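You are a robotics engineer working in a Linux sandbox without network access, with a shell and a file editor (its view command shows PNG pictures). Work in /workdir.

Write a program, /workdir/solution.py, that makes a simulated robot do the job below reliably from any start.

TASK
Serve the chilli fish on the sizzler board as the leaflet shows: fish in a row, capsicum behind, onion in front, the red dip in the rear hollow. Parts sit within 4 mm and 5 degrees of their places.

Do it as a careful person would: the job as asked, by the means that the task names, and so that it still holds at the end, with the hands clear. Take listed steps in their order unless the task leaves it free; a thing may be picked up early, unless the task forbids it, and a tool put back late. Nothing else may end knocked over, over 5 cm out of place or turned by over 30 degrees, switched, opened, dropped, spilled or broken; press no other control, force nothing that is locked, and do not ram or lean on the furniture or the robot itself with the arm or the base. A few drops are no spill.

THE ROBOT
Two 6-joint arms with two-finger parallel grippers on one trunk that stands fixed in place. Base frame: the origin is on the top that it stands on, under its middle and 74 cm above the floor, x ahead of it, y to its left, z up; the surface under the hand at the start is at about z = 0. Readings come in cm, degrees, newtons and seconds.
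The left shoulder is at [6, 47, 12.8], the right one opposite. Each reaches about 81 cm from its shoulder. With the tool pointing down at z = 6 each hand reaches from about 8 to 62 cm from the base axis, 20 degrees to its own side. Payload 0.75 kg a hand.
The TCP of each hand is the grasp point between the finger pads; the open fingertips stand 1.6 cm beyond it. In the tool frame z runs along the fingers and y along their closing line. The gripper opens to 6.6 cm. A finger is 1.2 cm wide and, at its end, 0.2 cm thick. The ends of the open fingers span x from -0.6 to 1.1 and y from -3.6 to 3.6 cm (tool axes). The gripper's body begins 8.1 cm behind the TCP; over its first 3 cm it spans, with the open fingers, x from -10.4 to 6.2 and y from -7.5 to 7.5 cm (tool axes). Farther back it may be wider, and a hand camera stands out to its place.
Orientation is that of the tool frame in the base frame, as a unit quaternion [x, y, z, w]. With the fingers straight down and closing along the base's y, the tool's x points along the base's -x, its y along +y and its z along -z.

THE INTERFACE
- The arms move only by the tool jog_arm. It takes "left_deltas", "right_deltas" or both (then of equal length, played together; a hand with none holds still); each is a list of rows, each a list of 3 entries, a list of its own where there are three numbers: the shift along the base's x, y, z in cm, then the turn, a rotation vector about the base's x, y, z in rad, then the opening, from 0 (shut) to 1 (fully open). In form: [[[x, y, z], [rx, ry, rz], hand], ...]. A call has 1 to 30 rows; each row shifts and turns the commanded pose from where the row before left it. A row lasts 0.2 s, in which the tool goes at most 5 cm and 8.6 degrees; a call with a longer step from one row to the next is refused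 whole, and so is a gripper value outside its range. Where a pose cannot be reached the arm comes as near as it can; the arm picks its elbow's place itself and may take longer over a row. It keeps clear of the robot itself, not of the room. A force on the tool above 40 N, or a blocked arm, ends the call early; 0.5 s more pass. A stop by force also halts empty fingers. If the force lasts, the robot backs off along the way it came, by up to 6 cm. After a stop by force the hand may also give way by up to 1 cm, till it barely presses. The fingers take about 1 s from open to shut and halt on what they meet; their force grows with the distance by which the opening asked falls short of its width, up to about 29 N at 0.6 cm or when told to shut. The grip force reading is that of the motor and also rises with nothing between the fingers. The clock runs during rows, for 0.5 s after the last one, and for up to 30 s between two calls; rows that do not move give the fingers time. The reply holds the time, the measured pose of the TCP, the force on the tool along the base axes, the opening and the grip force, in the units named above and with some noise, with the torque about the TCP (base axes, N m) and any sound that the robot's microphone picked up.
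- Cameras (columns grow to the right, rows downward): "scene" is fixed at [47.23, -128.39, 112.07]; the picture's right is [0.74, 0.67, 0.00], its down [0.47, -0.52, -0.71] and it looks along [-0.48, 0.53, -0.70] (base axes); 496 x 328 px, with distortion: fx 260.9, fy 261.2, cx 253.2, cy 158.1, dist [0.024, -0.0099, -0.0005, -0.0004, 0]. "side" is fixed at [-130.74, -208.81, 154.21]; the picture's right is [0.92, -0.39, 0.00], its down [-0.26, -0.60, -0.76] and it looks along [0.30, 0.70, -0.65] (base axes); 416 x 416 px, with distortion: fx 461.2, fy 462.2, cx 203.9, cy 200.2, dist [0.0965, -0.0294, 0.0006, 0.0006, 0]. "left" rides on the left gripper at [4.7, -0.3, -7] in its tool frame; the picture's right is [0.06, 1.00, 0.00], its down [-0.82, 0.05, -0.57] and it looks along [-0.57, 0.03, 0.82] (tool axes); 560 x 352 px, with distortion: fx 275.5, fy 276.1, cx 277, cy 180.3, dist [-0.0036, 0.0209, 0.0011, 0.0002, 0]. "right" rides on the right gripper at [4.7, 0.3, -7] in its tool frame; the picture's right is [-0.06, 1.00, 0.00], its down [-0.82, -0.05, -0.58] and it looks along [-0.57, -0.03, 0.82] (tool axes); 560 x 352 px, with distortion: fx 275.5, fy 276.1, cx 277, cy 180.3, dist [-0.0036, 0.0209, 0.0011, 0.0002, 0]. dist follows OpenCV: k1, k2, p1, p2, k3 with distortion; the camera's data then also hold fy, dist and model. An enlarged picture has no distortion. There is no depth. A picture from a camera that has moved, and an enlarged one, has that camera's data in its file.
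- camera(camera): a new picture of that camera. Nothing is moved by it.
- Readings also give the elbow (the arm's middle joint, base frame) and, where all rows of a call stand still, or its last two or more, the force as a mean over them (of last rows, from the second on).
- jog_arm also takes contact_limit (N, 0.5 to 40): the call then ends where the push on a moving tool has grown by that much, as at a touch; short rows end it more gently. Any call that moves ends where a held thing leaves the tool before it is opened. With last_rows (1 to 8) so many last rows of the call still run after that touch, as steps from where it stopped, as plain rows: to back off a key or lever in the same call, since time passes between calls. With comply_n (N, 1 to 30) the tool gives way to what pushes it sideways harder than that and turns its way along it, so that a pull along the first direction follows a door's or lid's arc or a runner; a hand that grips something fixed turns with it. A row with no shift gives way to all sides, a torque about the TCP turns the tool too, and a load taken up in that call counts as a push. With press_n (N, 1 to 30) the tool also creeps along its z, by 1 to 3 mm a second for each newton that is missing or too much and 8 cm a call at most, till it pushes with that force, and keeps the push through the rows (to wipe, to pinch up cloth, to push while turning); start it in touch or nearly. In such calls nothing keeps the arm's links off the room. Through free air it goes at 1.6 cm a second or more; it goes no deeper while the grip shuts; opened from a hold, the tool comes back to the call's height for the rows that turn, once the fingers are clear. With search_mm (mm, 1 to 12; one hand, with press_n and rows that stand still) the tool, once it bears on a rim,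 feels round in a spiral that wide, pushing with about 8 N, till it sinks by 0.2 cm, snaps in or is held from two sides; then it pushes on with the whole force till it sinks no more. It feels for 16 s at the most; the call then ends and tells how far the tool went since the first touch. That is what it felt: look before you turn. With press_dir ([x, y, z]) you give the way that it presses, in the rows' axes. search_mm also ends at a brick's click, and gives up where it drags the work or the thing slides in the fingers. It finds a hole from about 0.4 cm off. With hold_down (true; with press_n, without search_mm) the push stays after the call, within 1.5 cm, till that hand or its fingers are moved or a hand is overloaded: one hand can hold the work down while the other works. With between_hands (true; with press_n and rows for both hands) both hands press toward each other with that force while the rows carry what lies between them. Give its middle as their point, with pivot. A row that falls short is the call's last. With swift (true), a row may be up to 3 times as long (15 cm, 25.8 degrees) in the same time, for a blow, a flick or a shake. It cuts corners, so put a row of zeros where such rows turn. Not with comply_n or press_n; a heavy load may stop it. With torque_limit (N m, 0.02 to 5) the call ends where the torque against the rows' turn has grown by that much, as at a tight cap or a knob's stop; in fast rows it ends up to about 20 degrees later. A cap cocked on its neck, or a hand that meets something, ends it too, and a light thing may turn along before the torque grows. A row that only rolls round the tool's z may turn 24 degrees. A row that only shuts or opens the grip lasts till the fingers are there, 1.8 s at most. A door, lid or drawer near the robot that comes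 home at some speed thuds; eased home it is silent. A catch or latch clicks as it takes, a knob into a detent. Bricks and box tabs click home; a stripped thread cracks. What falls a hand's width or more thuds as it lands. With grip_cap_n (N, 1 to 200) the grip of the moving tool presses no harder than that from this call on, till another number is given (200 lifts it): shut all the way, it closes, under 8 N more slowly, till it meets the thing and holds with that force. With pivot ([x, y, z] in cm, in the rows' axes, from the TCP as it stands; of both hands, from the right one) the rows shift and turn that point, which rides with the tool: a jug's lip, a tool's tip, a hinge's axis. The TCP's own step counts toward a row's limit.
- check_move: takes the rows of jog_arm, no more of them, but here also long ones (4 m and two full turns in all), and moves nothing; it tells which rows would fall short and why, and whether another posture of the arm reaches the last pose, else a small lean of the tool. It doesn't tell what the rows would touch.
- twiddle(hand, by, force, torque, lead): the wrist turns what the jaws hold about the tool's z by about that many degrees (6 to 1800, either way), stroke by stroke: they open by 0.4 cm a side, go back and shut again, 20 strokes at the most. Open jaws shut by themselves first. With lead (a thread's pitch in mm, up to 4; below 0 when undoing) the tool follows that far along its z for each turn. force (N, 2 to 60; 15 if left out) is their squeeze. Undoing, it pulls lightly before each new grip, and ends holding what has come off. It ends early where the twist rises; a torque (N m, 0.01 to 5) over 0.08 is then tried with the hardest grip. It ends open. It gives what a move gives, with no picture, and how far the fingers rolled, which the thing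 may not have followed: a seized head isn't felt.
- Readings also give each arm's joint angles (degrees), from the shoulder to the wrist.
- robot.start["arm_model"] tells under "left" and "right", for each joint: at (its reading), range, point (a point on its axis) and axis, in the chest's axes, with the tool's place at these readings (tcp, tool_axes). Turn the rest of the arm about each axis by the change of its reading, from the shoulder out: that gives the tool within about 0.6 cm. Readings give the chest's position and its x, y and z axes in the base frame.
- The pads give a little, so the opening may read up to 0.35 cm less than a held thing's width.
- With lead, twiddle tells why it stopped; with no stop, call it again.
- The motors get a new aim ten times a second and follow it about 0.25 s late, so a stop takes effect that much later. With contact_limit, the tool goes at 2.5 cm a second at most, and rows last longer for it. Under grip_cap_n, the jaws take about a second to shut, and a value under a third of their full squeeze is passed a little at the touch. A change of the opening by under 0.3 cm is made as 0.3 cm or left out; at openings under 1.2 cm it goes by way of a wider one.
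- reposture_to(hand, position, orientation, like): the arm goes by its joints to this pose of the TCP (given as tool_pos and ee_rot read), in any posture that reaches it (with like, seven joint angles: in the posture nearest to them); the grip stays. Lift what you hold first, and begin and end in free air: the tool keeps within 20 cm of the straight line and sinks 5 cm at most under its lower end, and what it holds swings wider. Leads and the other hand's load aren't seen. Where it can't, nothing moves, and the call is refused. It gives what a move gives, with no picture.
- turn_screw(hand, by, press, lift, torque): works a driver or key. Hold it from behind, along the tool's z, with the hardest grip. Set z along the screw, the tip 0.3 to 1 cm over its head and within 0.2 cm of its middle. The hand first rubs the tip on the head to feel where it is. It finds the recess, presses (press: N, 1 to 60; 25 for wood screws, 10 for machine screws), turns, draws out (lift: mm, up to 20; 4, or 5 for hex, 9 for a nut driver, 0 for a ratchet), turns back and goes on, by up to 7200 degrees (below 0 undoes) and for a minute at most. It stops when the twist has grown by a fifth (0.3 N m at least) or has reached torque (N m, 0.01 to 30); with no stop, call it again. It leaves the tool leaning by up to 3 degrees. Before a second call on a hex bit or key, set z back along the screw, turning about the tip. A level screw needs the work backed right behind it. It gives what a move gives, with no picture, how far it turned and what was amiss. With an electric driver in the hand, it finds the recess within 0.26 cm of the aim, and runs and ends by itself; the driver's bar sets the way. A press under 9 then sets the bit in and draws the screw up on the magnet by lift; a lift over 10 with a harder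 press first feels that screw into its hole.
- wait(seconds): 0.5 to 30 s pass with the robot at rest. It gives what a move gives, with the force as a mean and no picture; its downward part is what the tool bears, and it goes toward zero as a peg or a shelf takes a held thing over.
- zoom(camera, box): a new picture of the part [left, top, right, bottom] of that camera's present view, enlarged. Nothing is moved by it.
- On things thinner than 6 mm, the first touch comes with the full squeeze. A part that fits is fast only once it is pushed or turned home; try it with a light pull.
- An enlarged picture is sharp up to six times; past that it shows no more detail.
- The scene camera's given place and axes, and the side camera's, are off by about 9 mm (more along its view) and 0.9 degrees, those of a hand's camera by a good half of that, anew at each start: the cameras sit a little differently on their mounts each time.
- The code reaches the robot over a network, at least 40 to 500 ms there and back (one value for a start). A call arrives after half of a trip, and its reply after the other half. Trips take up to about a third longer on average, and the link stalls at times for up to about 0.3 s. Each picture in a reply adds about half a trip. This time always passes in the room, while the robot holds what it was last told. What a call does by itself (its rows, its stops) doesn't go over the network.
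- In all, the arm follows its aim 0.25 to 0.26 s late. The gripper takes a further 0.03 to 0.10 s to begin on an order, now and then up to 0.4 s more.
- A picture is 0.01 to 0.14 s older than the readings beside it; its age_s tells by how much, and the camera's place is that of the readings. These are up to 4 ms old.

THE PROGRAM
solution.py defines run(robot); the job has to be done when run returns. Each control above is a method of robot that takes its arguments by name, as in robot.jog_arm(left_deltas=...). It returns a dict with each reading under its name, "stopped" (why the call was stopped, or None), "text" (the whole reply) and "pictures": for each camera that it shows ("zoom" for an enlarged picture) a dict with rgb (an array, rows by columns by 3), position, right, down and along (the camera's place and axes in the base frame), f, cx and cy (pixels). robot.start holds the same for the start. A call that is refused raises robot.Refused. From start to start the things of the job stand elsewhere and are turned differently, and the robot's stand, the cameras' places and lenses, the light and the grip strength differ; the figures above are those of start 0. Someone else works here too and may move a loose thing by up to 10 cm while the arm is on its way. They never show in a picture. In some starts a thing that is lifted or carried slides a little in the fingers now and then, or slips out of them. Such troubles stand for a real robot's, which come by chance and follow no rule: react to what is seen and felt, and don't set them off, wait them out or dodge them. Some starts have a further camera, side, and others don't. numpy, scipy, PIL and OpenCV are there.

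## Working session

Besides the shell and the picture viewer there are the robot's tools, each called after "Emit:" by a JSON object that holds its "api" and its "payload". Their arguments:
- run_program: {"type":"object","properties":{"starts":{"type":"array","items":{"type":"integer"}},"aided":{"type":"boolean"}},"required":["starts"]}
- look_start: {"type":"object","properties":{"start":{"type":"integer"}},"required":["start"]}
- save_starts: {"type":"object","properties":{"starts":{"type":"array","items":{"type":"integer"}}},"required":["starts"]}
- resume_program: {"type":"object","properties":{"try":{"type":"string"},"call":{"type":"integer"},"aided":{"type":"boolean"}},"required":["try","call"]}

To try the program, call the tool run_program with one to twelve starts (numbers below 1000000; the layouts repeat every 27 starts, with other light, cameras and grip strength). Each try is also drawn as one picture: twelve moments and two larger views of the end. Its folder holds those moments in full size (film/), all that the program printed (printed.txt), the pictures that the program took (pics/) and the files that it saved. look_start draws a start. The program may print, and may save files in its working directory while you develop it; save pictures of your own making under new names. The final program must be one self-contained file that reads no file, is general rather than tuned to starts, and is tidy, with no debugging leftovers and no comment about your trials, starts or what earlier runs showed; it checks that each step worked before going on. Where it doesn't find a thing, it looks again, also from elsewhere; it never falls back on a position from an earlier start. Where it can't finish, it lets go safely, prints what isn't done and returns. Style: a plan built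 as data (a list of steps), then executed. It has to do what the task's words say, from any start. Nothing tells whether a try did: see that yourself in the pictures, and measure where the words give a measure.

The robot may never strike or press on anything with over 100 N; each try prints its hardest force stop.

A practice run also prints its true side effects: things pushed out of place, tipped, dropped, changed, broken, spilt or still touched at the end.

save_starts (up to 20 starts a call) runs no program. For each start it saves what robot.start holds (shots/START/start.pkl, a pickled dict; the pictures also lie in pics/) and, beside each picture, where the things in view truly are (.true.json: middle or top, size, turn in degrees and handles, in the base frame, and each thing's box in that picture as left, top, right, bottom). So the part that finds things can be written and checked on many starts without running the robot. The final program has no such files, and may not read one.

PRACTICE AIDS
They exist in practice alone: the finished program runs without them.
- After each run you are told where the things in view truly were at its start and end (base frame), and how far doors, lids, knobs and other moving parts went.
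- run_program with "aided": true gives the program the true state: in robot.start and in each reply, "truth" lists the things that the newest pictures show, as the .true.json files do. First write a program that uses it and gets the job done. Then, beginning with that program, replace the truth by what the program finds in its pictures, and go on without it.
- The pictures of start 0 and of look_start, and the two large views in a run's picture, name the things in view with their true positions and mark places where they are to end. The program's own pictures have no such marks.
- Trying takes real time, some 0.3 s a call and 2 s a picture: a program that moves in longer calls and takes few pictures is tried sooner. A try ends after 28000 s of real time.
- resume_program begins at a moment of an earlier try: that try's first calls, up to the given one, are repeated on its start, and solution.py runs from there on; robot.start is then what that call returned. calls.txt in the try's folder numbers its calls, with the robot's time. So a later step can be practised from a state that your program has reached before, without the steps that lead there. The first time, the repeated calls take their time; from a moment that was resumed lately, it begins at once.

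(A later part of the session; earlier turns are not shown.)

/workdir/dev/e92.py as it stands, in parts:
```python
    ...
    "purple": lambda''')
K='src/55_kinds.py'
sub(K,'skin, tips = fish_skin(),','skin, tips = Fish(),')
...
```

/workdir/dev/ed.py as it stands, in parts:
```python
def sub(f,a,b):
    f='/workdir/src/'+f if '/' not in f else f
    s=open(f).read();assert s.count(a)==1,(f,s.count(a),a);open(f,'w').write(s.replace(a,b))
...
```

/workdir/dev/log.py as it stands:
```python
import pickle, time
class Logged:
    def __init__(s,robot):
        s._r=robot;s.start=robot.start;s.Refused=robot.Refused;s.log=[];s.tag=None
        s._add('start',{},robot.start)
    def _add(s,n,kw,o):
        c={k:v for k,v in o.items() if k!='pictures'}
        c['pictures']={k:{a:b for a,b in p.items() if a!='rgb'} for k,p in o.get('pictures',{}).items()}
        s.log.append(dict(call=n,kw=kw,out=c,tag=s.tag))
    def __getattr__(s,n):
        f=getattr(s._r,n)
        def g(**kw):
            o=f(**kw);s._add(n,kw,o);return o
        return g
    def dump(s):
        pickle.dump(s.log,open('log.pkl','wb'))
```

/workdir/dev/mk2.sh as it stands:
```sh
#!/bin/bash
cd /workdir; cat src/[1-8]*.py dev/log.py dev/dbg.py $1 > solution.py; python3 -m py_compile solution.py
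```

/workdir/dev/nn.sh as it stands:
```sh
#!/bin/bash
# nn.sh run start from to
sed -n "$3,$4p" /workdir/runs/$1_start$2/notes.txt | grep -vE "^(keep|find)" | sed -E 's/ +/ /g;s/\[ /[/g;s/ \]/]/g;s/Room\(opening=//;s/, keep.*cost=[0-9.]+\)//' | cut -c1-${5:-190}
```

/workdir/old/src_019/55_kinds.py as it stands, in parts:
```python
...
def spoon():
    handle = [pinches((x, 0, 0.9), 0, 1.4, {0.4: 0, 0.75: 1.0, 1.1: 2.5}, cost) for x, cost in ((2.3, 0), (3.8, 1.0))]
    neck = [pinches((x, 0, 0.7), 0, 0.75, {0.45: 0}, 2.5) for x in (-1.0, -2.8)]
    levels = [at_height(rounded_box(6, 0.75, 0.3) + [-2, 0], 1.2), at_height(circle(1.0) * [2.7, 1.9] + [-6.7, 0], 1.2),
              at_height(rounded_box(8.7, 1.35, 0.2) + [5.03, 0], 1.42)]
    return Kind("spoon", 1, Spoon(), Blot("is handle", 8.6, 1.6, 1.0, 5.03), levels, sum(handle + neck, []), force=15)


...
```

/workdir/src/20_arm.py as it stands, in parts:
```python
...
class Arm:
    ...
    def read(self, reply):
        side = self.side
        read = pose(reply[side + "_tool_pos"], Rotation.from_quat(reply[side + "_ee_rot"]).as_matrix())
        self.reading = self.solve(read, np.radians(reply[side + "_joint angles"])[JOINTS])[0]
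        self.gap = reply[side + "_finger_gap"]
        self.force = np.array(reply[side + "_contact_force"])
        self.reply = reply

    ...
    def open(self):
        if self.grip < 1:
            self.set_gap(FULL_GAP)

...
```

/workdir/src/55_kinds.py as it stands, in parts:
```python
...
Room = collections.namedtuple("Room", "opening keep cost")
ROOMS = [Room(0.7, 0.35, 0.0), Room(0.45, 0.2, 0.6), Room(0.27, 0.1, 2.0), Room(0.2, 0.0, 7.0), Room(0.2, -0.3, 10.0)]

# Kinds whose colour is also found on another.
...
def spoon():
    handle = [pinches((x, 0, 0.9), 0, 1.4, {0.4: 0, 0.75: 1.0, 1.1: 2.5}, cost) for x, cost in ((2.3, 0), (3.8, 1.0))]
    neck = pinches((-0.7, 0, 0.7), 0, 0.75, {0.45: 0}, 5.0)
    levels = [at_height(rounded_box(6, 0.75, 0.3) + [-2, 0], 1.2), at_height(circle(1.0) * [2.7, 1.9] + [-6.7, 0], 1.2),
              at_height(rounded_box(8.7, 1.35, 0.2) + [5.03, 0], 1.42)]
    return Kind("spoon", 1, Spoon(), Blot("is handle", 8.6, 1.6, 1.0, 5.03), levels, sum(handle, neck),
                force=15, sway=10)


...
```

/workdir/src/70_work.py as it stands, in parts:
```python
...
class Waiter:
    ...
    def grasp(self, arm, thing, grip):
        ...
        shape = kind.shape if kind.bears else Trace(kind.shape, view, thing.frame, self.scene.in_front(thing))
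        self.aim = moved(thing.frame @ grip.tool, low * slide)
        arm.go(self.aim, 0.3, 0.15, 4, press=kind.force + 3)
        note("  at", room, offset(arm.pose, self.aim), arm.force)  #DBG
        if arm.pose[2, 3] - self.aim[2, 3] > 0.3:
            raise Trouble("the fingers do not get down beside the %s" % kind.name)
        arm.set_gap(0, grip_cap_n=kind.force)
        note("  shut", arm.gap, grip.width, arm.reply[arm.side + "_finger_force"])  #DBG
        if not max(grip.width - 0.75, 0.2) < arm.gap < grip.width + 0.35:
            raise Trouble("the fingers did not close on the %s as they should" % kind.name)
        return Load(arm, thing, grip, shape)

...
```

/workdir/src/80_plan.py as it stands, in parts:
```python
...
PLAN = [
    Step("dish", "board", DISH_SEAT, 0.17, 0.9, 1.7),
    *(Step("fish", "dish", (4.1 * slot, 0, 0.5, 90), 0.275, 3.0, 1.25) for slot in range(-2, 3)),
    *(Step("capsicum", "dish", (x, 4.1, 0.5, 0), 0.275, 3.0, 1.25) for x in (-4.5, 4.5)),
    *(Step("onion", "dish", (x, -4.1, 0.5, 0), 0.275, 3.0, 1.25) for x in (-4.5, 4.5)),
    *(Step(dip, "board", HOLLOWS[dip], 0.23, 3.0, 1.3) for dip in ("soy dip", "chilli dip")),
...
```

View /workdir/pics/m.png

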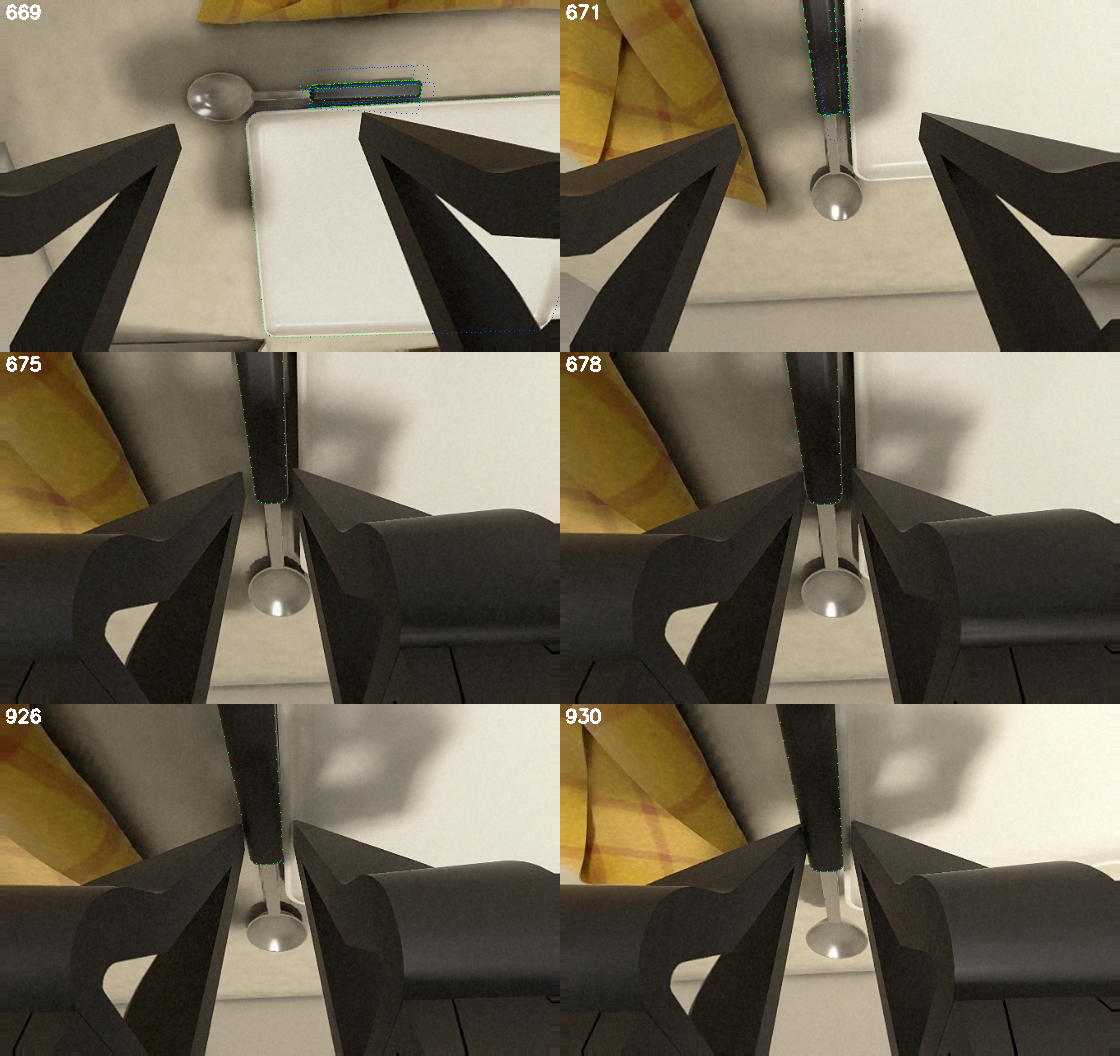

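```bash
cd /workdir; cat > dev/y8.py <<'E'
import glob,re,sys,collections,numpy as np
S=collections.defaultdict(list);R=collections.Counter();tight=[]
for pre in sys.argv[1:]:
  for f in sorted(glob.glob('runs/%s_*/notes.txt'%pre)):
    L=open(f).read().split('\n');what=None
    for i,l in enumerate(L):
        if l.startswith('   home'): what=l.split()[1]
        if l.startswith('LEG'): leg=l
        m=re.match(r'  at Room\(opening=([\d.]+), keep=([-\d.]+)',l)
        if m:
            R[what,m[1],m[2]]+=1
            if float(m[2])<=0: tight.append((f[5:18],i+1,what,m[2],re.sub(' +',' ',leg[4:62]),re.sub(' +',' ',l[l.index(')')+1:]),re.sub(' +',' ',L[i+1][:60])))
        if l.startswith('  shut'):
            a=l.split();S[what,a[2]].append(float(a[1]))
for k,v in sorted(S.items()):
    v=np.array(v)-float(k[1]);print(k,len(v),np.round(np.percentile(v,[0,2,10,50,90,98,100]),2))
print(sorted(R.items()))
for t in tight: print(*t)
E
python3 dev/y8.py 020 021 022 023 024
```

```text
('capsicum', '2.45') 77 [-0.33 -0.32 -0.31 -0.28 -0.23 -0.18 -0.18]
('capsicum', '3.55') 1 [-0.05 -0.05 -0.05 -0.05 -0.05 -0.05 -0.05]
('capsicum', '3.65') 65 [-3.56 -0.23 -0.21 -0.11 -0.    0.02  0.03]
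('capsicum', '3.80') 66 [-3.8  -0.24 -0.21 -0.17 -0.14 -0.1   0.67]
('chilli', '5.60') 72 [-0.41 -0.37 -0.31 -0.19 -0.11 -0.08 -0.08]
('dish', '0.70') 104 [-0.36 -0.33 -0.33 -0.31 -0.28 -0.15 -0.13]
('fish', '3.01') 1 [-0.22 -0.22 -0.22 -0.22 -0.22 -0.22 -0.22]
('fish', '3.03') 2 [-0.29 -0.29 -0.28 -0.25 -0.23 -0.22 -0.22]
('fish', '3.12') 1 [-0.36 -0.36 -0.36 -0.36 -0.36 -0.36 -0.36]
('fish', '3.13') 1 [-0.36 -0.36 -0.36 -0.36 -0.36 -0.36 -0.36]
('fish', '3.17') 1 [-0.27 -0.27 -0.27 -0.27 -0.27 -0.27 -0.27]
('fish', '3.20') 1 [-0.21 -0.21 -0.21 -0.21 -0.21 -0.21 -0.21]
('fish', '3.22') 1 [-0.18 -0.18 -0.18 -0.18 -0.18 -0.18 -0.18]
('fish', '3.30') 71 [-0.68 -0.62 -0.55 -0.51 -0.45 -0.43 -0.39]
('fish', '4.45') 20 [-1.38 -1.34 -1.24 -0.29 -0.07 -0.02 -0.01]
('fish', '4.55') 420 [-0.44 -0.28 -0.23 -0.2  -0.14 -0.12  0.33]
('lime', '4.05') 52 [-0.43 -0.4  -0.34 -0.28 -0.23 -0.21 -0.2 ]
('onion', '2.45') 76 [-0.27 -0.25 -0.24 -0.21 -0.15 -0.13 -0.1 ]
('onion', '3.55') 1 [-0.16 -0.16 -0.16 -0.16 -0.16 -0.16 -0.16]
('onion', '3.65') 102 [-0.14 -0.12 -0.08  0.02  0.07  0.09  0.09]
('onion', '3.80') 29 [-0.17 -0.14 -0.1  -0.08 -0.06 -0.05 -0.04]
('soy', '5.60') 56 [-0.39 -0.34 -0.27 -0.18 -0.13 -0.1  -0.09]
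('spoon', '1.40') 74 [-0.09 -0.09 -0.08 -0.07 -0.07 -0.06  0.34]
[(('capsicum', '0.2', '-0.3'), 8), (('capsicum', '0.2', '0.0'), 1), (('capsicum', '0.45', '0.2'), 7), (('capsicum', '0.7', '0.35'), 193), (('chilli', '0.7', '0.35'), 72), (('dish', '0.45', '0.2'), 100), (('dish', '0.7', '0.35'), 4), (('fish', '0.2', '-0.3'), 6), (('fish', '0.2', '0.0'), 3), (('fish', '0.27', '0.1'), 34), (('fish', '0.45', '0.2'), 25), (('fish', '0.7', '0.35'), 451), (('lime', '0.7', '0.35'), 52), (('onion', '0.2', '-0.3'), 2), (('onion', '0.2', '0.0'), 3), (('onion', '0.27', '0.1'), 4), (('onion', '0.45', '0.2'), 9), (('onion', '0.7', '0.35'), 191), (('soy', '0.7', '0.35'), 56), (('spoon', '0.2', '-0.3'), 10), (('spoon', '0.27', '0.1'), 1), (('spoon', '0.45', '0.2'), 6), (('spoon', '0.7', '0.35'), 66)]
020_start36/n 577 spoon -0.3 right [2.3 0. 1. ] 1.40 tip 0.85 lean -10 cost 16.7 [ 47.  [-0.34 -0.07 -0.7 -0. 0.02 0. ] [-8.5 1.1 38.4] TROUBLE spoon the fingers do not get down beside the spoon
020_start36/n 598 spoon -0.3 right [3.8 0. 1. ] 1.40 tip 0.85 lean -10 cost 17.5 [ 47.  [-0.17 0.03 -0.29 -0. 0.01 0. ] [-2.7 -5.6 16.6]  shut 1.32 1.40 13.10
021_start30/n 1035 capsicum -0.3 left [0. 0.35 0.8 ] 3.65 tip 0.25 lean 0 cost 16.5 [43.6  [ 0.01 0.05 0.02 0.01 0. -0. ] [ 0.7 -0.5 1.5]  shut 3.52 3.65 3.80
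021_start30/n 1058 capsicum 0.0 left [0. 0.35 0.8 ] 3.65 tip 0.35 lean 10 cost 16.0 [44.  [-0.02 -0.04 0.08 0. 0.01 -0.01] [0.1 0.4 0.8]  shut 3.63 3.65 3.70
021_start30/n 1153 fish -0.3 left [0. 0.08 1.3 ] 3.30 tip 1.10 lean 10 cost 18.2 [37.  [ 0.01 0.01 -0.03 0. 0. -0. ] [ 0.6 -0.3 1.7]  shut 2.84 3.30 3.60
021_start49/n 1351 fish -0.3 left [0.6 0.08 1.7 ] 3.30 tip 1.66 lean 20 cost 22.8 [37.  [ 0.07 0.06 -0. -0. -0. 0. ] [0.3 0. 2. ]  shut 2.77 3.30 5.20
021_start49/n 1422 fish -0.3 left [0. 0.35 1.3 ] 4.55 tip 0.40 lean 0 cost 5.0 [37.59  [ 0.08 0.02 0.05 -0. 0. 0. ] [ 1.5 -1.2 0.1]  shut 4.11 4.55 5.40
021_start49/n 1747 capsicum -0.3 left [0. 0.35 0.8 ] 3.65 tip 0.25 lean 0 cost 16.5 [43.5  [-0.05 -0.01 0.05 -0. -0. -0. ] [ 3.2 -2.3 -1.1]  shut 3.54 3.65 3.90
021_start49/n 1770 capsicum -0.3 left [0. 0.35 0.8 ] 3.65 tip 0.35 lean 10 cost 16.8 [43.  [ 0.09 -0.07 0.16 -0. -0.01 -0. ] [-1.7 2. 0.7]  shut 3.60 3.65 3.30
021_start49/n 1801 onion -0.3 left [0. 0. 1.6] 2.45 tip 1.56 lean 20 cost 28.5 [34.66   [ 0.05 -0.01 -0.3 0.01 0.01 -0.01] [-0.6 -0.9 12.4] TROUBLE onion the fingers do not get down beside the onion
021_start49/n 2091 onion -0.3 left [0. 0. 1.4] 2.45 tip 1.40 lean 29 cost 29.6 [34.66   [-0.08 -0.05 -0.14 0. -0. -0. ] [ 0.8 -0.2 0.6]  shut 2.21 2.45 7.00
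021_start49/n 2123 fish 0.0 left [0.6 0.08 1.7 ] 3.30 tip 1.66 lean 20 cost 19.8 [38.  [-0.12 -0.01 0.12 -0. 0.01 -0. ] [-3.7 3.2 -0.3]  shut 2.75 3.30 4.90
021_start49/n 2146 onion 0.0 left [0. 0.35 0.8 ] 3.65 tip 0.25 lean 0 cost 13.5 [34.5  [-0.09 0.1 0.16 0. -0. 0. ] [-0.9 1.8 0.3]  shut 3.66 3.65 6.20
021_start50/n 896 fish -0.3 left [0. 0.08 1.3 ] 3.30 tip 1.00 lean 0 cost 18.0 [38.2  [ 0.03 0.06 -0.14 0. -0. 0. ] [ 0.3 -0.4 2.1]  shut 2.81 3.30 4.50
021_start50/n 1282 capsicum -0.3 left [0. 0.35 0.8 ] 3.65 tip 0.25 lean 0 cost 16.7 [43.6  [-0. 0.12 -0.1 0.01 0. 0. ] [-2.8 0. 1.5]  shut 3.63 3.65 4.30
021_start50/n 1329 capsicum -0.3 left [0. 0.35 0.8 ] 3.65 tip 0.35 lean 10 cost 17.5 [42.  [ 0.04 0.14 -0.07 0. 0. 0. ] [-5.9 1.5 2. ]  shut 3.59 3.65 4.60
021_start61/n 792 fish 0.0 left [0. 0.08 1.7 ] 3.30 tip 1.45 lean 0 cost 11.8 [43.6  [ 0.03 -0.02 0.14 -0. -0. 0. ] [-0.9 1.1 1.8]  shut 2.83 3.30 5.40
021_start61/n 1039 fish -0.3 right [0. 0.7 1.3] 4.55 tip 0.50 lean 10 cost 7.0 [38.46   [ 0.03 -0.07 0.01 -0. 0. -0. ] [ 0.9 0.6 -0.4]  shut 4.33 4.55 5.00
021_start61/n 1116 capsicum -0.3 left [0. 0.35 0.8 ] 3.65 tip 0.35 lean 10 cost 16.8 [44.  [ 0.07 0.09 0.06 0. -0. -0. ] [ 3. -3.7 -0.1]  shut 3.64 3.65 3.70
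021_start61/n 1139 capsicum -0.3 right [0. 0.35 0.8 ] 3.65 tip 0.35 lean 10 cost 20.0 [43  [ 0.08 -0. 0.05 0. -0. -0. ] [-2.3 -2.3 -0.9]  shut 3.61 3.65 3.90
021_start61/n 1162 onion 0.0 left [0. 0.35 0.8 ] 3.65 tip 0.35 lean 10 cost 13.8 [36.  [ 0.14 0.01 0.13 -0. 0. -0. ] [-1.8 2.1 0.6]  shut 3.63 3.65 3.70
021_start61/n 1223 fish -0.3 left [-0.6 0.08 1.3 ] 3.30 tip 1.00 lean 0 cost 18.7 [3  [ 0.11 -0.03 0.09 -0.01 -0. -0. ] [-2. 1.6 1.9]  shut 2.77 3.30 4.60
021_start61/n 1270 onion 0.0 right [0. 0. 1.6] 2.45 tip 1.56 lean 20 cost 17.5 [35.54  [ 0.08 -0. 0.22 0. 0. -0.01] [1.4 0.6 1.4]  shut 2.22 2.45 5.40
022_start67/n 1035 fish 0.0 left [-0.6 0.08 1.7 ] 3.30 tip 1.55 lean 10 cost 19.5 [  [-0.08 0.04 -0.02 0. 0. 0. ] [ 0.3 -1. 0.9]  shut 2.74 3.30 4.80
023_start63/n 883 spoon -0.3 right [2.3 0. 1. ] 1.40 tip 0.85 lean -10 cost 16.7 [ 47.  [-0.24 -0.08 -0.81 -0. 0.02 0. ] [-5.4 0. 24.4] TROUBLE spoon the fingers do not get down beside the spoon
024_start100/ 544 capsicum -0.3 left [0. 0.35 0.8 ] 3.65 tip 0.25 lean 0 cost 15.2 [42.1  [-0.03 -0.12 0.12 -0. 0. 0.01] [-3.4 2.9 -0.2]  shut 3.53 3.65 4.50
024_start90/n 550 spoon -0.3 right [2.3 0. 0.9] 1.40 tip 0.50 lean -10 cost 15.7 [ 47.  [-0.35 -0.08 -1. -0. 0.03 0.01] [-7.4 -0.2 28.3] TROUBLE spoon the fingers do not get down beside the spoon
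024_start90/n 571 spoon -0.3 right [3.8 0. 1. ] 1.40 tip 0.85 lean -10 cost 17.6 [ 47.  [-0.24 -0.07 -0.52 -0. 0.02 0. ] [-2.9 1. 20. ] TROUBLE spoon the fingers do not get down beside the spoon
024_start90/n 592 spoon -0.3 right [2.3 0. 1. ] 1.40 tip 0.85 lean -10 cost 18.6 [ 47.  [-0.21 0.05 -0.32 -0. 0.01 -0. ] [-0.4 -0.7 22.3] TROUBLE spoon the fingers do not get down beside the spoon
024_start90/n 613 spoon -0.3 right [3.8 0. 1. ] 1.40 tip 0.75 lean 0 cost 19.6 [ 47.68  [-0.19 -0.01 -0.32 -0. 0.01 -0. ] [-1.9 -0.3 18.3] TROUBLE spoon the fingers do not get down beside the spoon
024_start90/n 634 spoon -0.3 right [2.3 0. 1. ] 1.40 tip 0.75 lean 0 cost 20.6 [ 47.68  [-0.12 -0.05 -0.31 -0. 0.01 -0. ] [-2.5 0.6 20.4] TROUBLE spoon the fingers do not get down beside the spoon
024_start90/n 657 spoon -0.3 right [3.8 0. 1. ] 1.40 tip 0.96 lean -20 cost 21.5 [ 47.  [-0.23 -0. -0.31 -0. 0.01 0. ] [ 6.2 -0.5 19.9] TROUBLE spoon the fingers do not get down beside the spoon
024_start90/n 679 spoon -0.3 right [2.3 0. 1. ] 1.40 tip 0.96 lean -20 cost 21.6 [ 47.  [ 0.08 -0.03 -0. -0. -0. -0. ] [-2.6 0. 2.3]  shut 1.74 1.40 15.60
```

```bash
cd /workdir; dev/nn.sh 024 87 198 210 150; echo; dev/nn.sh 024 90 92 101 150; echo; dev/nn.sh 024 92 228 236 150; echo; dev/nn.sh 024 96 178 186 150; echo; dev/nn.sh 024 86 552 562 150; echo; dev/nn.sh 024 92 408 417 150; echo; grep -n "CHECK fish" runs/024_start90/notes.txt | tail -12; grep -n "0.75 tip" runs/0*/notes.txt | grep -v "1.40 tip" | head
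```

```text
 put [0.1 -0.02 -1.16 -0.21 -0.05 -0.46] 0.01
 feel 0.98 35 0.02 [-0.18 0.04 -0.09 -0.07 -0.09 0.25] tilt 0.9 gap 4.34 TRUE-est [0.08 -0.14 0.11] yaw -0.2 tilt 1 pic 284
 put [-0.04 -0.09 -0.74 0.12 -0.17 0.31] 0.01
 set [-0.01 0.06 -0.06 -0.07 0.14 -0.22] [0.9 -0.2 0.3] drop 0.12
 align dish 0.96 26 0.03 [-0.01 -0.02 -0.05 0. 0. 0.05]
 measure fish 0.92 46 0.01 [35.19 10.22 1.9] -3.1 TRUE-est [0.09 -0.13 -0.02] yaw -0.3 tilt 0 pic 292
CHECK fish 2 0.12 0.8 t=542 (0.2 0.1 0.0|0|0)
 align tray 0.96 38 0.08 [0.07 -0.11 -0.01 -0.05 -0.23 0.5]
 measure fish 0.07 46 0.06 [23.16 -31.56 0.43] -6.6 TRUE-est [0.03 -5.68 -0.06] yaw 22.2 tilt 0 pic 296
 examine fish best 0.36 tilt 105 upright 0.19 [28.72 -29.42 2.15] TRUE-est [0.84 -0.02 -0.22] yaw -69.8 tilt 0 pic 300
TROUBLE fish it cannot be made out how the fish lies

 measure dish 0.99 107 0.03 [37.5 8.31 1.42] -84.4 TRUE-est [0.04 0.05 -0.02] yaw 0.5 tilt 0 pic 139
CHECK dish 2 0.09 0.5 t=277 (0.0 0.1 0.0|1|0)
 align tray 0.99 38 0.08 [0.03 0.04 0.04 -0.18 0. 0.03]
 measure fish 0.91 47 0.01 [34.14 -23.54 0.45] 10.0 TRUE-est [0.22 0.01 -0.08] yaw 0.0 tilt 0 pic 143
CHECK fish 0 40.14 4.7 t=300 far
LEG right [0. 0.35 1.3] 4.55 tip 0.40 lean 0 cost 10.8 [34.14 -23.54] -> [28.38 -6.18 2.] 65 tilt 0
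 home fish 0.90 50 0.03 [34.17 -23.66 0.42] 10.1 TRUE-est [0.2 0.13 -0.05] yaw -0.0 tilt 0 pic 146
 home fish 0.11 55 0.05 [34.15 -23.13 0.38] 28.1 TRUE-est [-2.48 -1.91 -0.] yaw -20.0 tilt 0 pic 149
TROUBLE fish the fish is not where it was

 put [-0.11 -0. -0.9 0.41 -0.03 -0.4] 0.01
 set [-0.1 0.13 -0.01 0.03 0.22 0.09] [1. -1.1 1.4] drop 0.00
 align dish 0.98 41 0.04 [-0.02 -0.01 -0.04 -0.02 -0.01 -0.05]
 measure fish 0.87 45 0.01 [39.5 16.16 1.89] -5.8 TRUE-est [-0.02 -0.04 -0.01] yaw -1.0 tilt 0 pic 300
CHECK fish 3 0.26 -0.3 t=534 (0.2 0.2 0.0|-1|0)
 align tray 0.73 62 0.12 [-1.2 0.02 0.14 -0.37 0.64 -0.23]
 measure fish 0.02 46 0.60 [35.39 -26.53 0.4] 93.8 TRUE-est [-7.97 -4.58 -0.03] yaw -113.6 tilt 0 pic 303
TROUBLE fish the fish is not where it was

 put [0.1 -0.03 -0.84 -0.54 -0.37 -0.15] 0.00
 set [-0.01 0.03 0.04 -0.15 -0.12 -0.] [-3. 1.5 2.9] drop 0.00
 align dish 0.98 39 0.04 [0.02 -0.03 -0.02 0.01 -0.02 -0.05]
 measure fish 0.91 46 0.01 [38.82 22.12 1.89] -2.2 TRUE-est [0.13 -0.04 0.09] yaw -0.6 tilt 1 pic 249
CHECK fish 2 0.14 -0.1 t=420 (-0.0 0.1 0.0|0|1)
 align tray 1.01 53 0.07 [-0.04 0.01 -0.13 0.12 0.14 0.1]
 measure fish 0.00 46 0.60 [35.54 -22.43 0.4] -106.4 TRUE-est [-4.17 -4.7 -0.03] yaw -0.5 tilt 0 pic 252
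TROUBLE fish the fish is not where it was

 align board 0.78 16 0.16 [-0.63 0.09 0.1 0.1 0.17 0.11]
 put [-0.56 0. -1.07 0.06 0.07 0.06] 0.04
 feel 0.90 25 0.04 [0.05 0.14 0.01 -0.9 -0.95 0.72] tilt 1.2 gap 2.30 TRUE-est [-0.01 0.08 0.02] yaw -0.3 tilt 1 pic 697
 align dish 0.00 0 0.30 [0. 0. 0. 0. 0. 0.]
 align board 0.71 19 0.16 [0.47 -0.02 -0.08 -0.57 0.04 -0.65]
 put [0.53 -0.05 -1.13 -0.53 0.09 -1.01] 0.03
 set [-0.02 -0.03 -0.09 0.27 -0.01 0.24] [0.1 0.3 2.5] drop 0.11
 align dish 0.00 0 0.30 [0. 0. 0. 0. 0. 0.]
 align board 0.35 59 0.11 [-0.14 0.23 -0.03 -0.33 0.32 -1.19]
TROUBLE onion the board is not where it was

 measure capsicum 0.93 38 0.02 [45.5 -38.8 0.04] -162.5 TRUE-est [-0.11 -0.13 0.01] yaw -0.6 tilt 0 pic 523
CHECK capsicum 0 46.28 -67.0 t=945 far
LEG right [0. 1. 0.8] 3.80 tip 0.25 lean 0 cost 11.7 [45.5 -38.8] -> [27.37 -0.23 2.] 143 tilt 0
 home capsicum 0.90 38 0.04 [45.63 -38.87 0.03] -162.1 TRUE-est [-0.24 -0.06 0.02] yaw -1.0 tilt 0 pic 526
 home capsicum 0.87 38 0.05 [45.43 -38.78 0.03] -161.8 TRUE-est [-0.04 -0.14 0.02] yaw -1.3 tilt 0 pic 529
 home capsicum 0.73 38 0.06 [45.45 -38.78 -0.04] -160.9 TRUE-est [-0.07 -0.15 0.09] yaw -2.3 tilt 0 pic 531
 at 0.7 [-0.03 -0.02 0.05 -0. -0. 0.] [0.4 0.9 3.]
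 shut 4.47 3.80 3.80
TROUBLE capsicum the fingers did not close on the capsicum as they should

225:CHECK fish 2 0.15 0.4 t=640 (0.2 -0.1 0.0|-1|0)
228:CHECK fish 0 39.47 10.0 t=656 far
248:CHECK fish 1 0.06 -0.2 t=708 (-0.0 -0.1 0.0|-1|0)
251:CHECK fish 0 41.55 31.6 t=723 far
271:CHECK fish 1 0.23 -0.5 t=771 (-0.2 -0.0 0.0|-1|0)
274:CHECK fish 0 23.77 9.6 t=775 far
294:CHECK fish 1 0.20 -0.3 t=827 (-0.3 -0.1 0.0|-1|0)
798:CHECK fish 0 0.18 -1.3 t=2208 (0.1 -0.2 0.0|-1|0)
801:CHECK fish 0 0.22 -0.3 t=2211 (0.2 -0.1 0.0|0|0)
804:CHECK fish 0 0.10 -1.2 t=2213 (-0.1 -0.1 0.0|0|0)
807:CHECK fish 0 0.20 0.0 t=2215 (-0.3 0.0 0.0|-1|0)
810:CHECK fish 0 0.17 -0.9 t=2218 (-0.4 -0.0 0.0|0|0)
runs/019_start9/notes.txt:650:LEG right [-2.8  0.   0.7] 0.75 tip 0.66 lean 20 cost 21.2 [ 47.4  -43.64] -> [ 33.75 -23.19   0.4 ] 179 tilt 0
runs/019_start9/notes.txt:693:LEG right [-1.   0.   0.7] 0.75 tip 0.45 lean 0 cost 15.2 [ 47.6  -43.91] -> [ 33.74 -23.12   0.4 ] -179 tilt 0
runs/019_start9/notes.txt:722:LEG right [-2.8  0.   0.7] 0.75 tip 0.45 lean 0 cost 20.6 [ 47.6  -43.65] -> [ 33.61 -22.99   0.4 ] -179 tilt 0
runs/019_start9/notes.txt:756:LEG right [-1.   0.   0.7] 0.75 tip 0.45 lean 0 cost 22.2 [ 47.48 -43.64] -> [ 33.59 -23.     0.4 ] -179 tilt 0
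```

```bash
cd /workdir; dev/nn.sh 019 9 648 790 150 | grep -vE "align|keep|find"
```

```text
 measure spoon 0.60 43 0.05 [47.4 -43.64 -0.03] 176.1 TRUE-est [0.43 0.04 0.02] yaw 3.4 tilt 0 pic 864
CHECK spoon 0 55.34 -99.4 t=1786 far
LEG right [-2.8 0. 0.7] 0.75 tip 0.66 lean 20 cost 21.2 [47.4 -43.64] -> [33.75 -23.19 0.4] 179 tilt 0
 home spoon 0.22 13 0.23 [49.08 -43.54 -0.01] 177.9 TRUE-est [-1.25 -0.07 -0.] yaw 1.5 tilt 0 pic 866
 home spoon 0.30 6 0.22 [46.91 -43.62 -0.] 178.2 TRUE-est [0.92 0.02 -0.01] yaw 1.3 tilt 0 pic 870
 home spoon 0.28 15 0.60 [48.31 -43.1 0.04] -178.9 TRUE-est [-0.48 -0.5 -0.05] yaw -1.6 tilt 0 pic 872
 at 0.2 [0.11 -0.04 0.19 -0. -0.01 -0.] [-2.8 -0.6 0.8]
 shut 0.60 0.75 19.80
 feel 11 0.10 3 0.12 [-0.06 0.21 0.02 -0.28 -6.65 -1.85] tilt 7.5 gap 0.60 TRUE-est [0.45 -0.22 0.28] yaw 2.7 tilt 1 pic 876
TROUBLE spoon the spoon does not lie in the fingers as it should
SURVEY, missing []
 measure spoon 0.76 44 0.05 [47.5 -43.54 -0.] 178.1 TRUE-est [0.43 -0.17 -0.01] yaw 0.4 tilt 0 pic 910
CHECK spoon 0 55.27 -97.4 t=1878 far
TROUBLE spoon the spoon cannot be brought to its place
SURVEY, missing []
 measure dish 0.99 55 0.04 [37.34 8.47 1.4] -85.5 TRUE-est [-0.04 0.05 0.1] yaw 0.9 tilt 0 pic 940
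CHECK dish 0 0.15 -0.9 t=1939 (-0.1 0.1 0.0|0|0)
 measure spoon 0.56 49 0.10 [47.6 -43.91 -0.04] -179.8 TRUE-est [0.32 0.22 0.03] yaw -1.7 tilt 0 pic 944
CHECK spoon 0 55.67 -95.3 t=1954 far
LEG right [-1. 0. 0.7] 0.75 tip 0.45 lean 0 cost 15.2 [47.6 -43.91] -> [33.74 -23.12 0.4] -179 tilt 0
 home spoon 0.47 10 0.17 [47.68 -43.9 -0.02] 177.8 TRUE-est [0.24 0.2 0.01] yaw 0.7 tilt 0 pic 946
 home spoon 0.54 11 0.09 [47.63 -44.09 -0.03] 177.4 TRUE-est [0.29 0.4 0.02] yaw 1.1 tilt 0 pic 949
 home spoon 0.54 11 0.08 [47.55 -44.14 -0.01] 177.5 TRUE-est [0.37 0.44 -0.] yaw 0.9 tilt 0 pic 951
 at 0.27 [-0.03 0.09 -0.13 -0. 0. -0.] [1.1 -1.5 4.1]
 shut 0.63 0.75 15.10
 feel 11 0.24 5 0.08 [0.13 0.05 0.05 0.04 -6.68 -0.86] tilt 6.5 gap 0.63 TRUE-est [0.19 0.38 0.09] yaw 1.2 tilt 0 pic 955
TROUBLE spoon the spoon does not lie in the fingers as it should
SURVEY, missing []
 measure dish 0.99 54 0.04 [37.36 8.46 1.41] -85.6 TRUE-est [-0.05 0.05 0.09] yaw 1.0 tilt 0 pic 992
 measure dish 0.99 51 0.04 [37.33 8.47 1.4] -85.5 TRUE-est [-0.01 0.04 0.1] yaw 0.9 tilt 0 pic 994
CHECK dish 0 0.14 -1.0 t=2052 (-0.1 0.1 0.0|0|0)
 measure spoon 0.58 50 0.10 [47.6 -43.65 -0.03] -179.6 TRUE-est [0.31 0.14 0.02] yaw 0.0 tilt 0 pic 998
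CHECK spoon 0 55.42 -95.0 t=2066 far
LEG right [-2.8 0. 0.7] 0.75 tip 0.45 lean 0 cost 20.6 [47.6 -43.65] -> [33.61 -22.99 0.4] -179 tilt 0
 home spoon 0.12 9 0.34 [49.2 -43.54 0.] -179.5 TRUE-est [-1.29 0.03 -0.01] yaw -0.0 tilt 0 pic 1000
 home spoon 0.14 9 0.27 [49.04 -43.46 0.] -178.7 TRUE-est [-1.12 -0.06 -0.01] yaw -0.9 tilt 0 pic 1004
 home spoon 0.05 5 0.60 [47.84 -44.76 0.] 177.9 TRUE-est [0.07 1.24 -0.01] yaw 2.6 tilt 0 pic 1006
 at 0.2 [0.07 -0.01 0.16 0. -0. -0.] [-2.4 0.4 0.]
 shut 0.60 0.75 20.10
 feel 11 0.00 0 0.20 [0. 0. 0. 0. 0. 0.] tilt 0.1 gap 0.60 TRUE-est [0.38 0.25 -0.05] yaw 0.0 tilt 0 pic 1010
TROUBLE spoon the spoon does not lie in the fingers as it should
SURVEY, missing []
 measure dish 0.98 55 0.04 [37.33 8.44 1.4] -85.5 TRUE-est [-0.04 0.05 0.1] yaw 1.0 tilt 0 pic 1046
CHECK dish 0 0.15 -1.0 t=2164 (-0.1 0.1 0.0|0|0)
 measure fish 0.93 43 0.01 [36.71 16.46 1.93] 5.1 TRUE-est [-0.08 -0.07 0.04] yaw 0.4 tilt 1 pic 1048
CHECK fish 0 0.21 0.1 t=2169 (0.3 0.1 0.0|0|1)
 measure spoon 0.60 50 0.10 [47.48 -43.64 -0.04] -179.8 TRUE-est [0.23 0.12 0.03] yaw 0.2 tilt 0 pic 1051
CHECK spoon 0 55.35 -95.2 t=2180 far
LEG right [-1. 0. 0.7] 0.75 tip 0.45 lean 0 cost 22.2 [47.48 -43.64] -> [33.59 -23. 0.4] -179 tilt 0
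 home spoon 0.52 11 0.14 [47.52 -43.7 -0.02] 179.6 TRUE-est [0.19 0.18 0.01] yaw 0.8 tilt 0 pic 1053
 home spoon 0.59 12 0.07 [47.52 -43.65 -0.04] 179.8 TRUE-est [0.18 0.13 0.03] yaw 0.6 tilt 0 pic 1057
 home spoon 0.65 13 0.05 [47.48 -43.68 -0.01] 179.8 TRUE-est [0.23 0.16 0.] yaw 0.7 tilt 0 pic 1059
 at 0.2 [0.13 0.02 0.06 0.01 -0. 0.] [-2.2 -0.5 0.3]
 shut 0.60 0.75 21.20
 feel 11 0.64 12 0.04 [0.01 0.02 -0.15 -0.02 5.83 -0.15] tilt 6.0 gap 0.60 TRUE-est [0.3 0.18 0.07] yaw 0.2 tilt 0 pic 1063
 feel 11 0.64 13 0.04 [0.02 0.02 -0.19 -0.03 5.47 -0.13] tilt 5.0 gap 0.60 TRUE-est [0.02 -0.06 0.25] yaw 0.6 tilt 1 pic 1065
 put [-0.13 0. -1.86 -0.37 0.31 0.34] 0.65
 feel 11 0.64 13 0.04 [0.03 0.02 -0.2 -0.16 5.24 -0.14] tilt 5.2 gap 0.60 TRUE-est [0.09 0.01 0.19] yaw 0.1 tilt 0 pic 1068
 put [0.09 0.01 -1.84 0.21 -0.03 -0.16] 0.62
 feel 11 0.64 13 0.04 [0.03 0.02 -0.2 -0.21 5.1 -0.08] tilt 5.1 gap 0.60 TRUE-est [-0.02 0.01 0.22] yaw 0.3 tilt 0 pic 1071
 put [0.03 0.04 -1.48 -0.02 -0.26 0.03] 0.60
 set [0.07 0.07 -0.15 -0.14 0.08 -0.09] [0.2 -0.5 0.4]
 measure spoon 0.98 50 0.04 [33.5 -23.34 0.36] 179.5 TRUE-est [0.04 0.21 0.03] yaw 1.0 tilt 0 pic 1080
CHECK spoon 1 31.77 -96.0 t=2235 far
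LEG right [2.3 0. 0.9] 1.40 tip 0.50 lean -10 cost 5.7 [33.5 -23.34] -> [26.81 7.72 1.4] -84 tilt 0
 home spoon 0.94 25 0.07 [33.26 -23.24 0.33] 179.3 TRUE-est [0.29 0.11 0.06] yaw 1.1 tilt 0 pic 1082
 home spoon 0.98 27 0.08 [33.57 -23.33 0.28] 179.3 TRUE-est [-0.03 0.2 0.11] yaw 1.2 tilt 0 pic 1085
 home spoon 0.99 29 0.08 [33.59 -23.35 0.34] 179.3 TRUE-est [-0.05 0.22 0.05] yaw 1.2 tilt 0 pic 1087
 at 0.7 [0.07 0.01 0.09 -0. 0. 0.] [-0.1 -0.4 2.]
 shut 1.32 1.40 13.80
 feel 1 0.90 18 0.11 [-0.03 -0.01 0.03 -0.2 0.41 -0.] tilt 1.1 gap 1.32 TRUE-est [0.04 0.26 -0.05] yaw 1.1 tilt 1 pic 1091
 feel 1 0.88 18 0.11 [-0.01 -0.12 0.13 -1.25 -0.74 -0.1] tilt 1.8 gap 1.32 TRUE-est [-0.21 -0.18 -0.12] yaw 0.4 tilt 1 pic 1093
 put [0.09 0.29 -2.88 0.1 0.03 0.36] 0.25
 feel 1 0.88 18 0.11 [-0. -0.09 0.1 -1.07 -0.7 -0.04] tilt 1.6 gap 1.32 TRUE-est [-0.21 -0.27 -0.05] yaw 1.0 tilt 1 pic 1095
 put [-0.02 -0.11 -2.91 -0.07 0.06 -0.19] 0.22
```

```bash
cd /workdir; cat dev/ed.py; cat > dev/e93.py <<'E'
from ed import *
sub('55_kinds','''ROOMS = [Room(0.7, 0.35, 0.0), Room(0.45, 0.2, 0.6), Room(0.27, 0.1, 2.0), Room(0.2, 0.0, 7.0), Room(0.2, -0.3, 10.0)]''',
'''ROOMS = [Room(0.7, 0.35, 0.0), Room(0.45, 0.2, 0.6), Room(0.27, 0.1, 2.0),
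         Room(0.2, 0.0, 7.0), Room(0.2, -0.1, 9.0), Room(0.2, -0.2, 11.0), Room(0.2, -0.3, 13.0)]''')
sub('55_kinds','{0.4: 0, 0.75: 1.0, 1.1: 2.5}','{0.4: 0, 0.75: 2.0, 1.1: 4.5}')
sub('55_kinds','{0.45: 0}, 5.0)','{0.45: 0}, 2.5)')
sub('70_work','arm.gap < grip.width + 0.35','arm.gap < grip.width + 0.2')
E
python3 dev/e93.py; cat > dev/x12.py <<'E'
PLAN[:]=[s for s in PLAN if s.what=='spoon']
E
dev/mk2.sh dev/x12.py
```

```text
def sub(f,a,b):
    f='/workdir/src/'+f if '/' not in f else f
    s=open(f).read();assert s.count(a)==1,(f,s.count(a),a);open(f,'w').write(s.replace(a,b))
def cut(f,a,z,b):
    """replace from a up to (not including) z"""
    f='/workdir/src/'+f if '/' not in f else f
    s=open(f).read();assert s.count(a)==1,(f,s.count(a),a);i=s.index(a);j=s.index(z,i+1) if z else len(s);open(f,'w').write(s[:i]+b+s[j:])
Traceback (most recent call last):
  File "/workdir/dev/e93.py", line 2, in <module>
    sub('55_kinds','''ROOMS = [Room(0.7, 0.35, 0.0), Room(0.45, 0.2, 0.6), Room(0.27, 0.1, 2.0), Room(0.2, 0.0, 7.0), Room(0.2, -0.3, 10.0)]''',
    ~~~^^^^^^^^^^^^^^^^^^^^^^^^^^^^^^^^^^^^^^^^^^^^^^^^^^^^^^^^^^^^^^^^^^^^^^^^^^^^^^^^^^^^^^^^^^^^^^^^^^^^^^^^^^^^^^^^^^^^^^^^^^^^^^^^^^^^^^^^^
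    '''ROOMS = [Room(0.7, 0.35, 0.0), Room(0.45, 0.2, 0.6), Room(0.27, 0.1, 2.0),
    ^^^^^^^^^^^^^^^^^^^^^^^^^^^^^^^^^^^^^^^^^^^^^^^^^^^^^^^^^^^^^^^^^^^^^^^^^^^^^
             Room(0.2, 0.0, 7.0), Room(0.2, -0.1, 9.0), Room(0.2, -0.2, 11.0), Room(0.2, -0.3, 13.0)]''')
             ^^^^^^^^^^^^^^^^^^^^^^^^^^^^^^^^^^^^^^^^^^^^^^^^^^^^^^^^^^^^^^^^^^^^^^^^^^^^^^^^^^^^^^^^^^^^
  File "/workdir/dev/ed.py", line 3, in sub
    s=open(f).read();assert s.count(a)==1,(f,s.count(a),a);open(f,'w').write(s.replace(a,b))
      ~~~~^^^
FileNotFoundError: [Errno 2] No such file or directory: '/workdir/src/55_kinds'
```

```bash
cd /workdir; sed -i "s/'55_kinds'/'55_kinds.py'/; s/'70_work'/'70_work.py'/" dev/e93.py; python3 dev/e93.py && dev/mk2.sh dev/x12.py; grep -n "ROOMS = " -A1 solution.py; tail -2 solution.py
```

```text
942:ROOMS = [Room(0.7, 0.35, 0.0), Room(0.45, 0.2, 0.6), Room(0.27, 0.1, 2.0),
943-         Room(0.2, 0.0, 7.0), Room(0.2, -0.1, 9.0), Room(0.2, -0.2, 11.0), Room(0.2, -0.3, 13.0)]
    s=' '.join(st.what[:2]+verdict(st) for st in PLAN);note('FINAL',s,'t=%d'%max(a.reply['t'] for a in W[0].arms),'spent',sum(W[0].spent.values()),'cpu %d'%time.process_time())
PLAN[:]=[s for s in PLAN if s.what=='spoon']
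```

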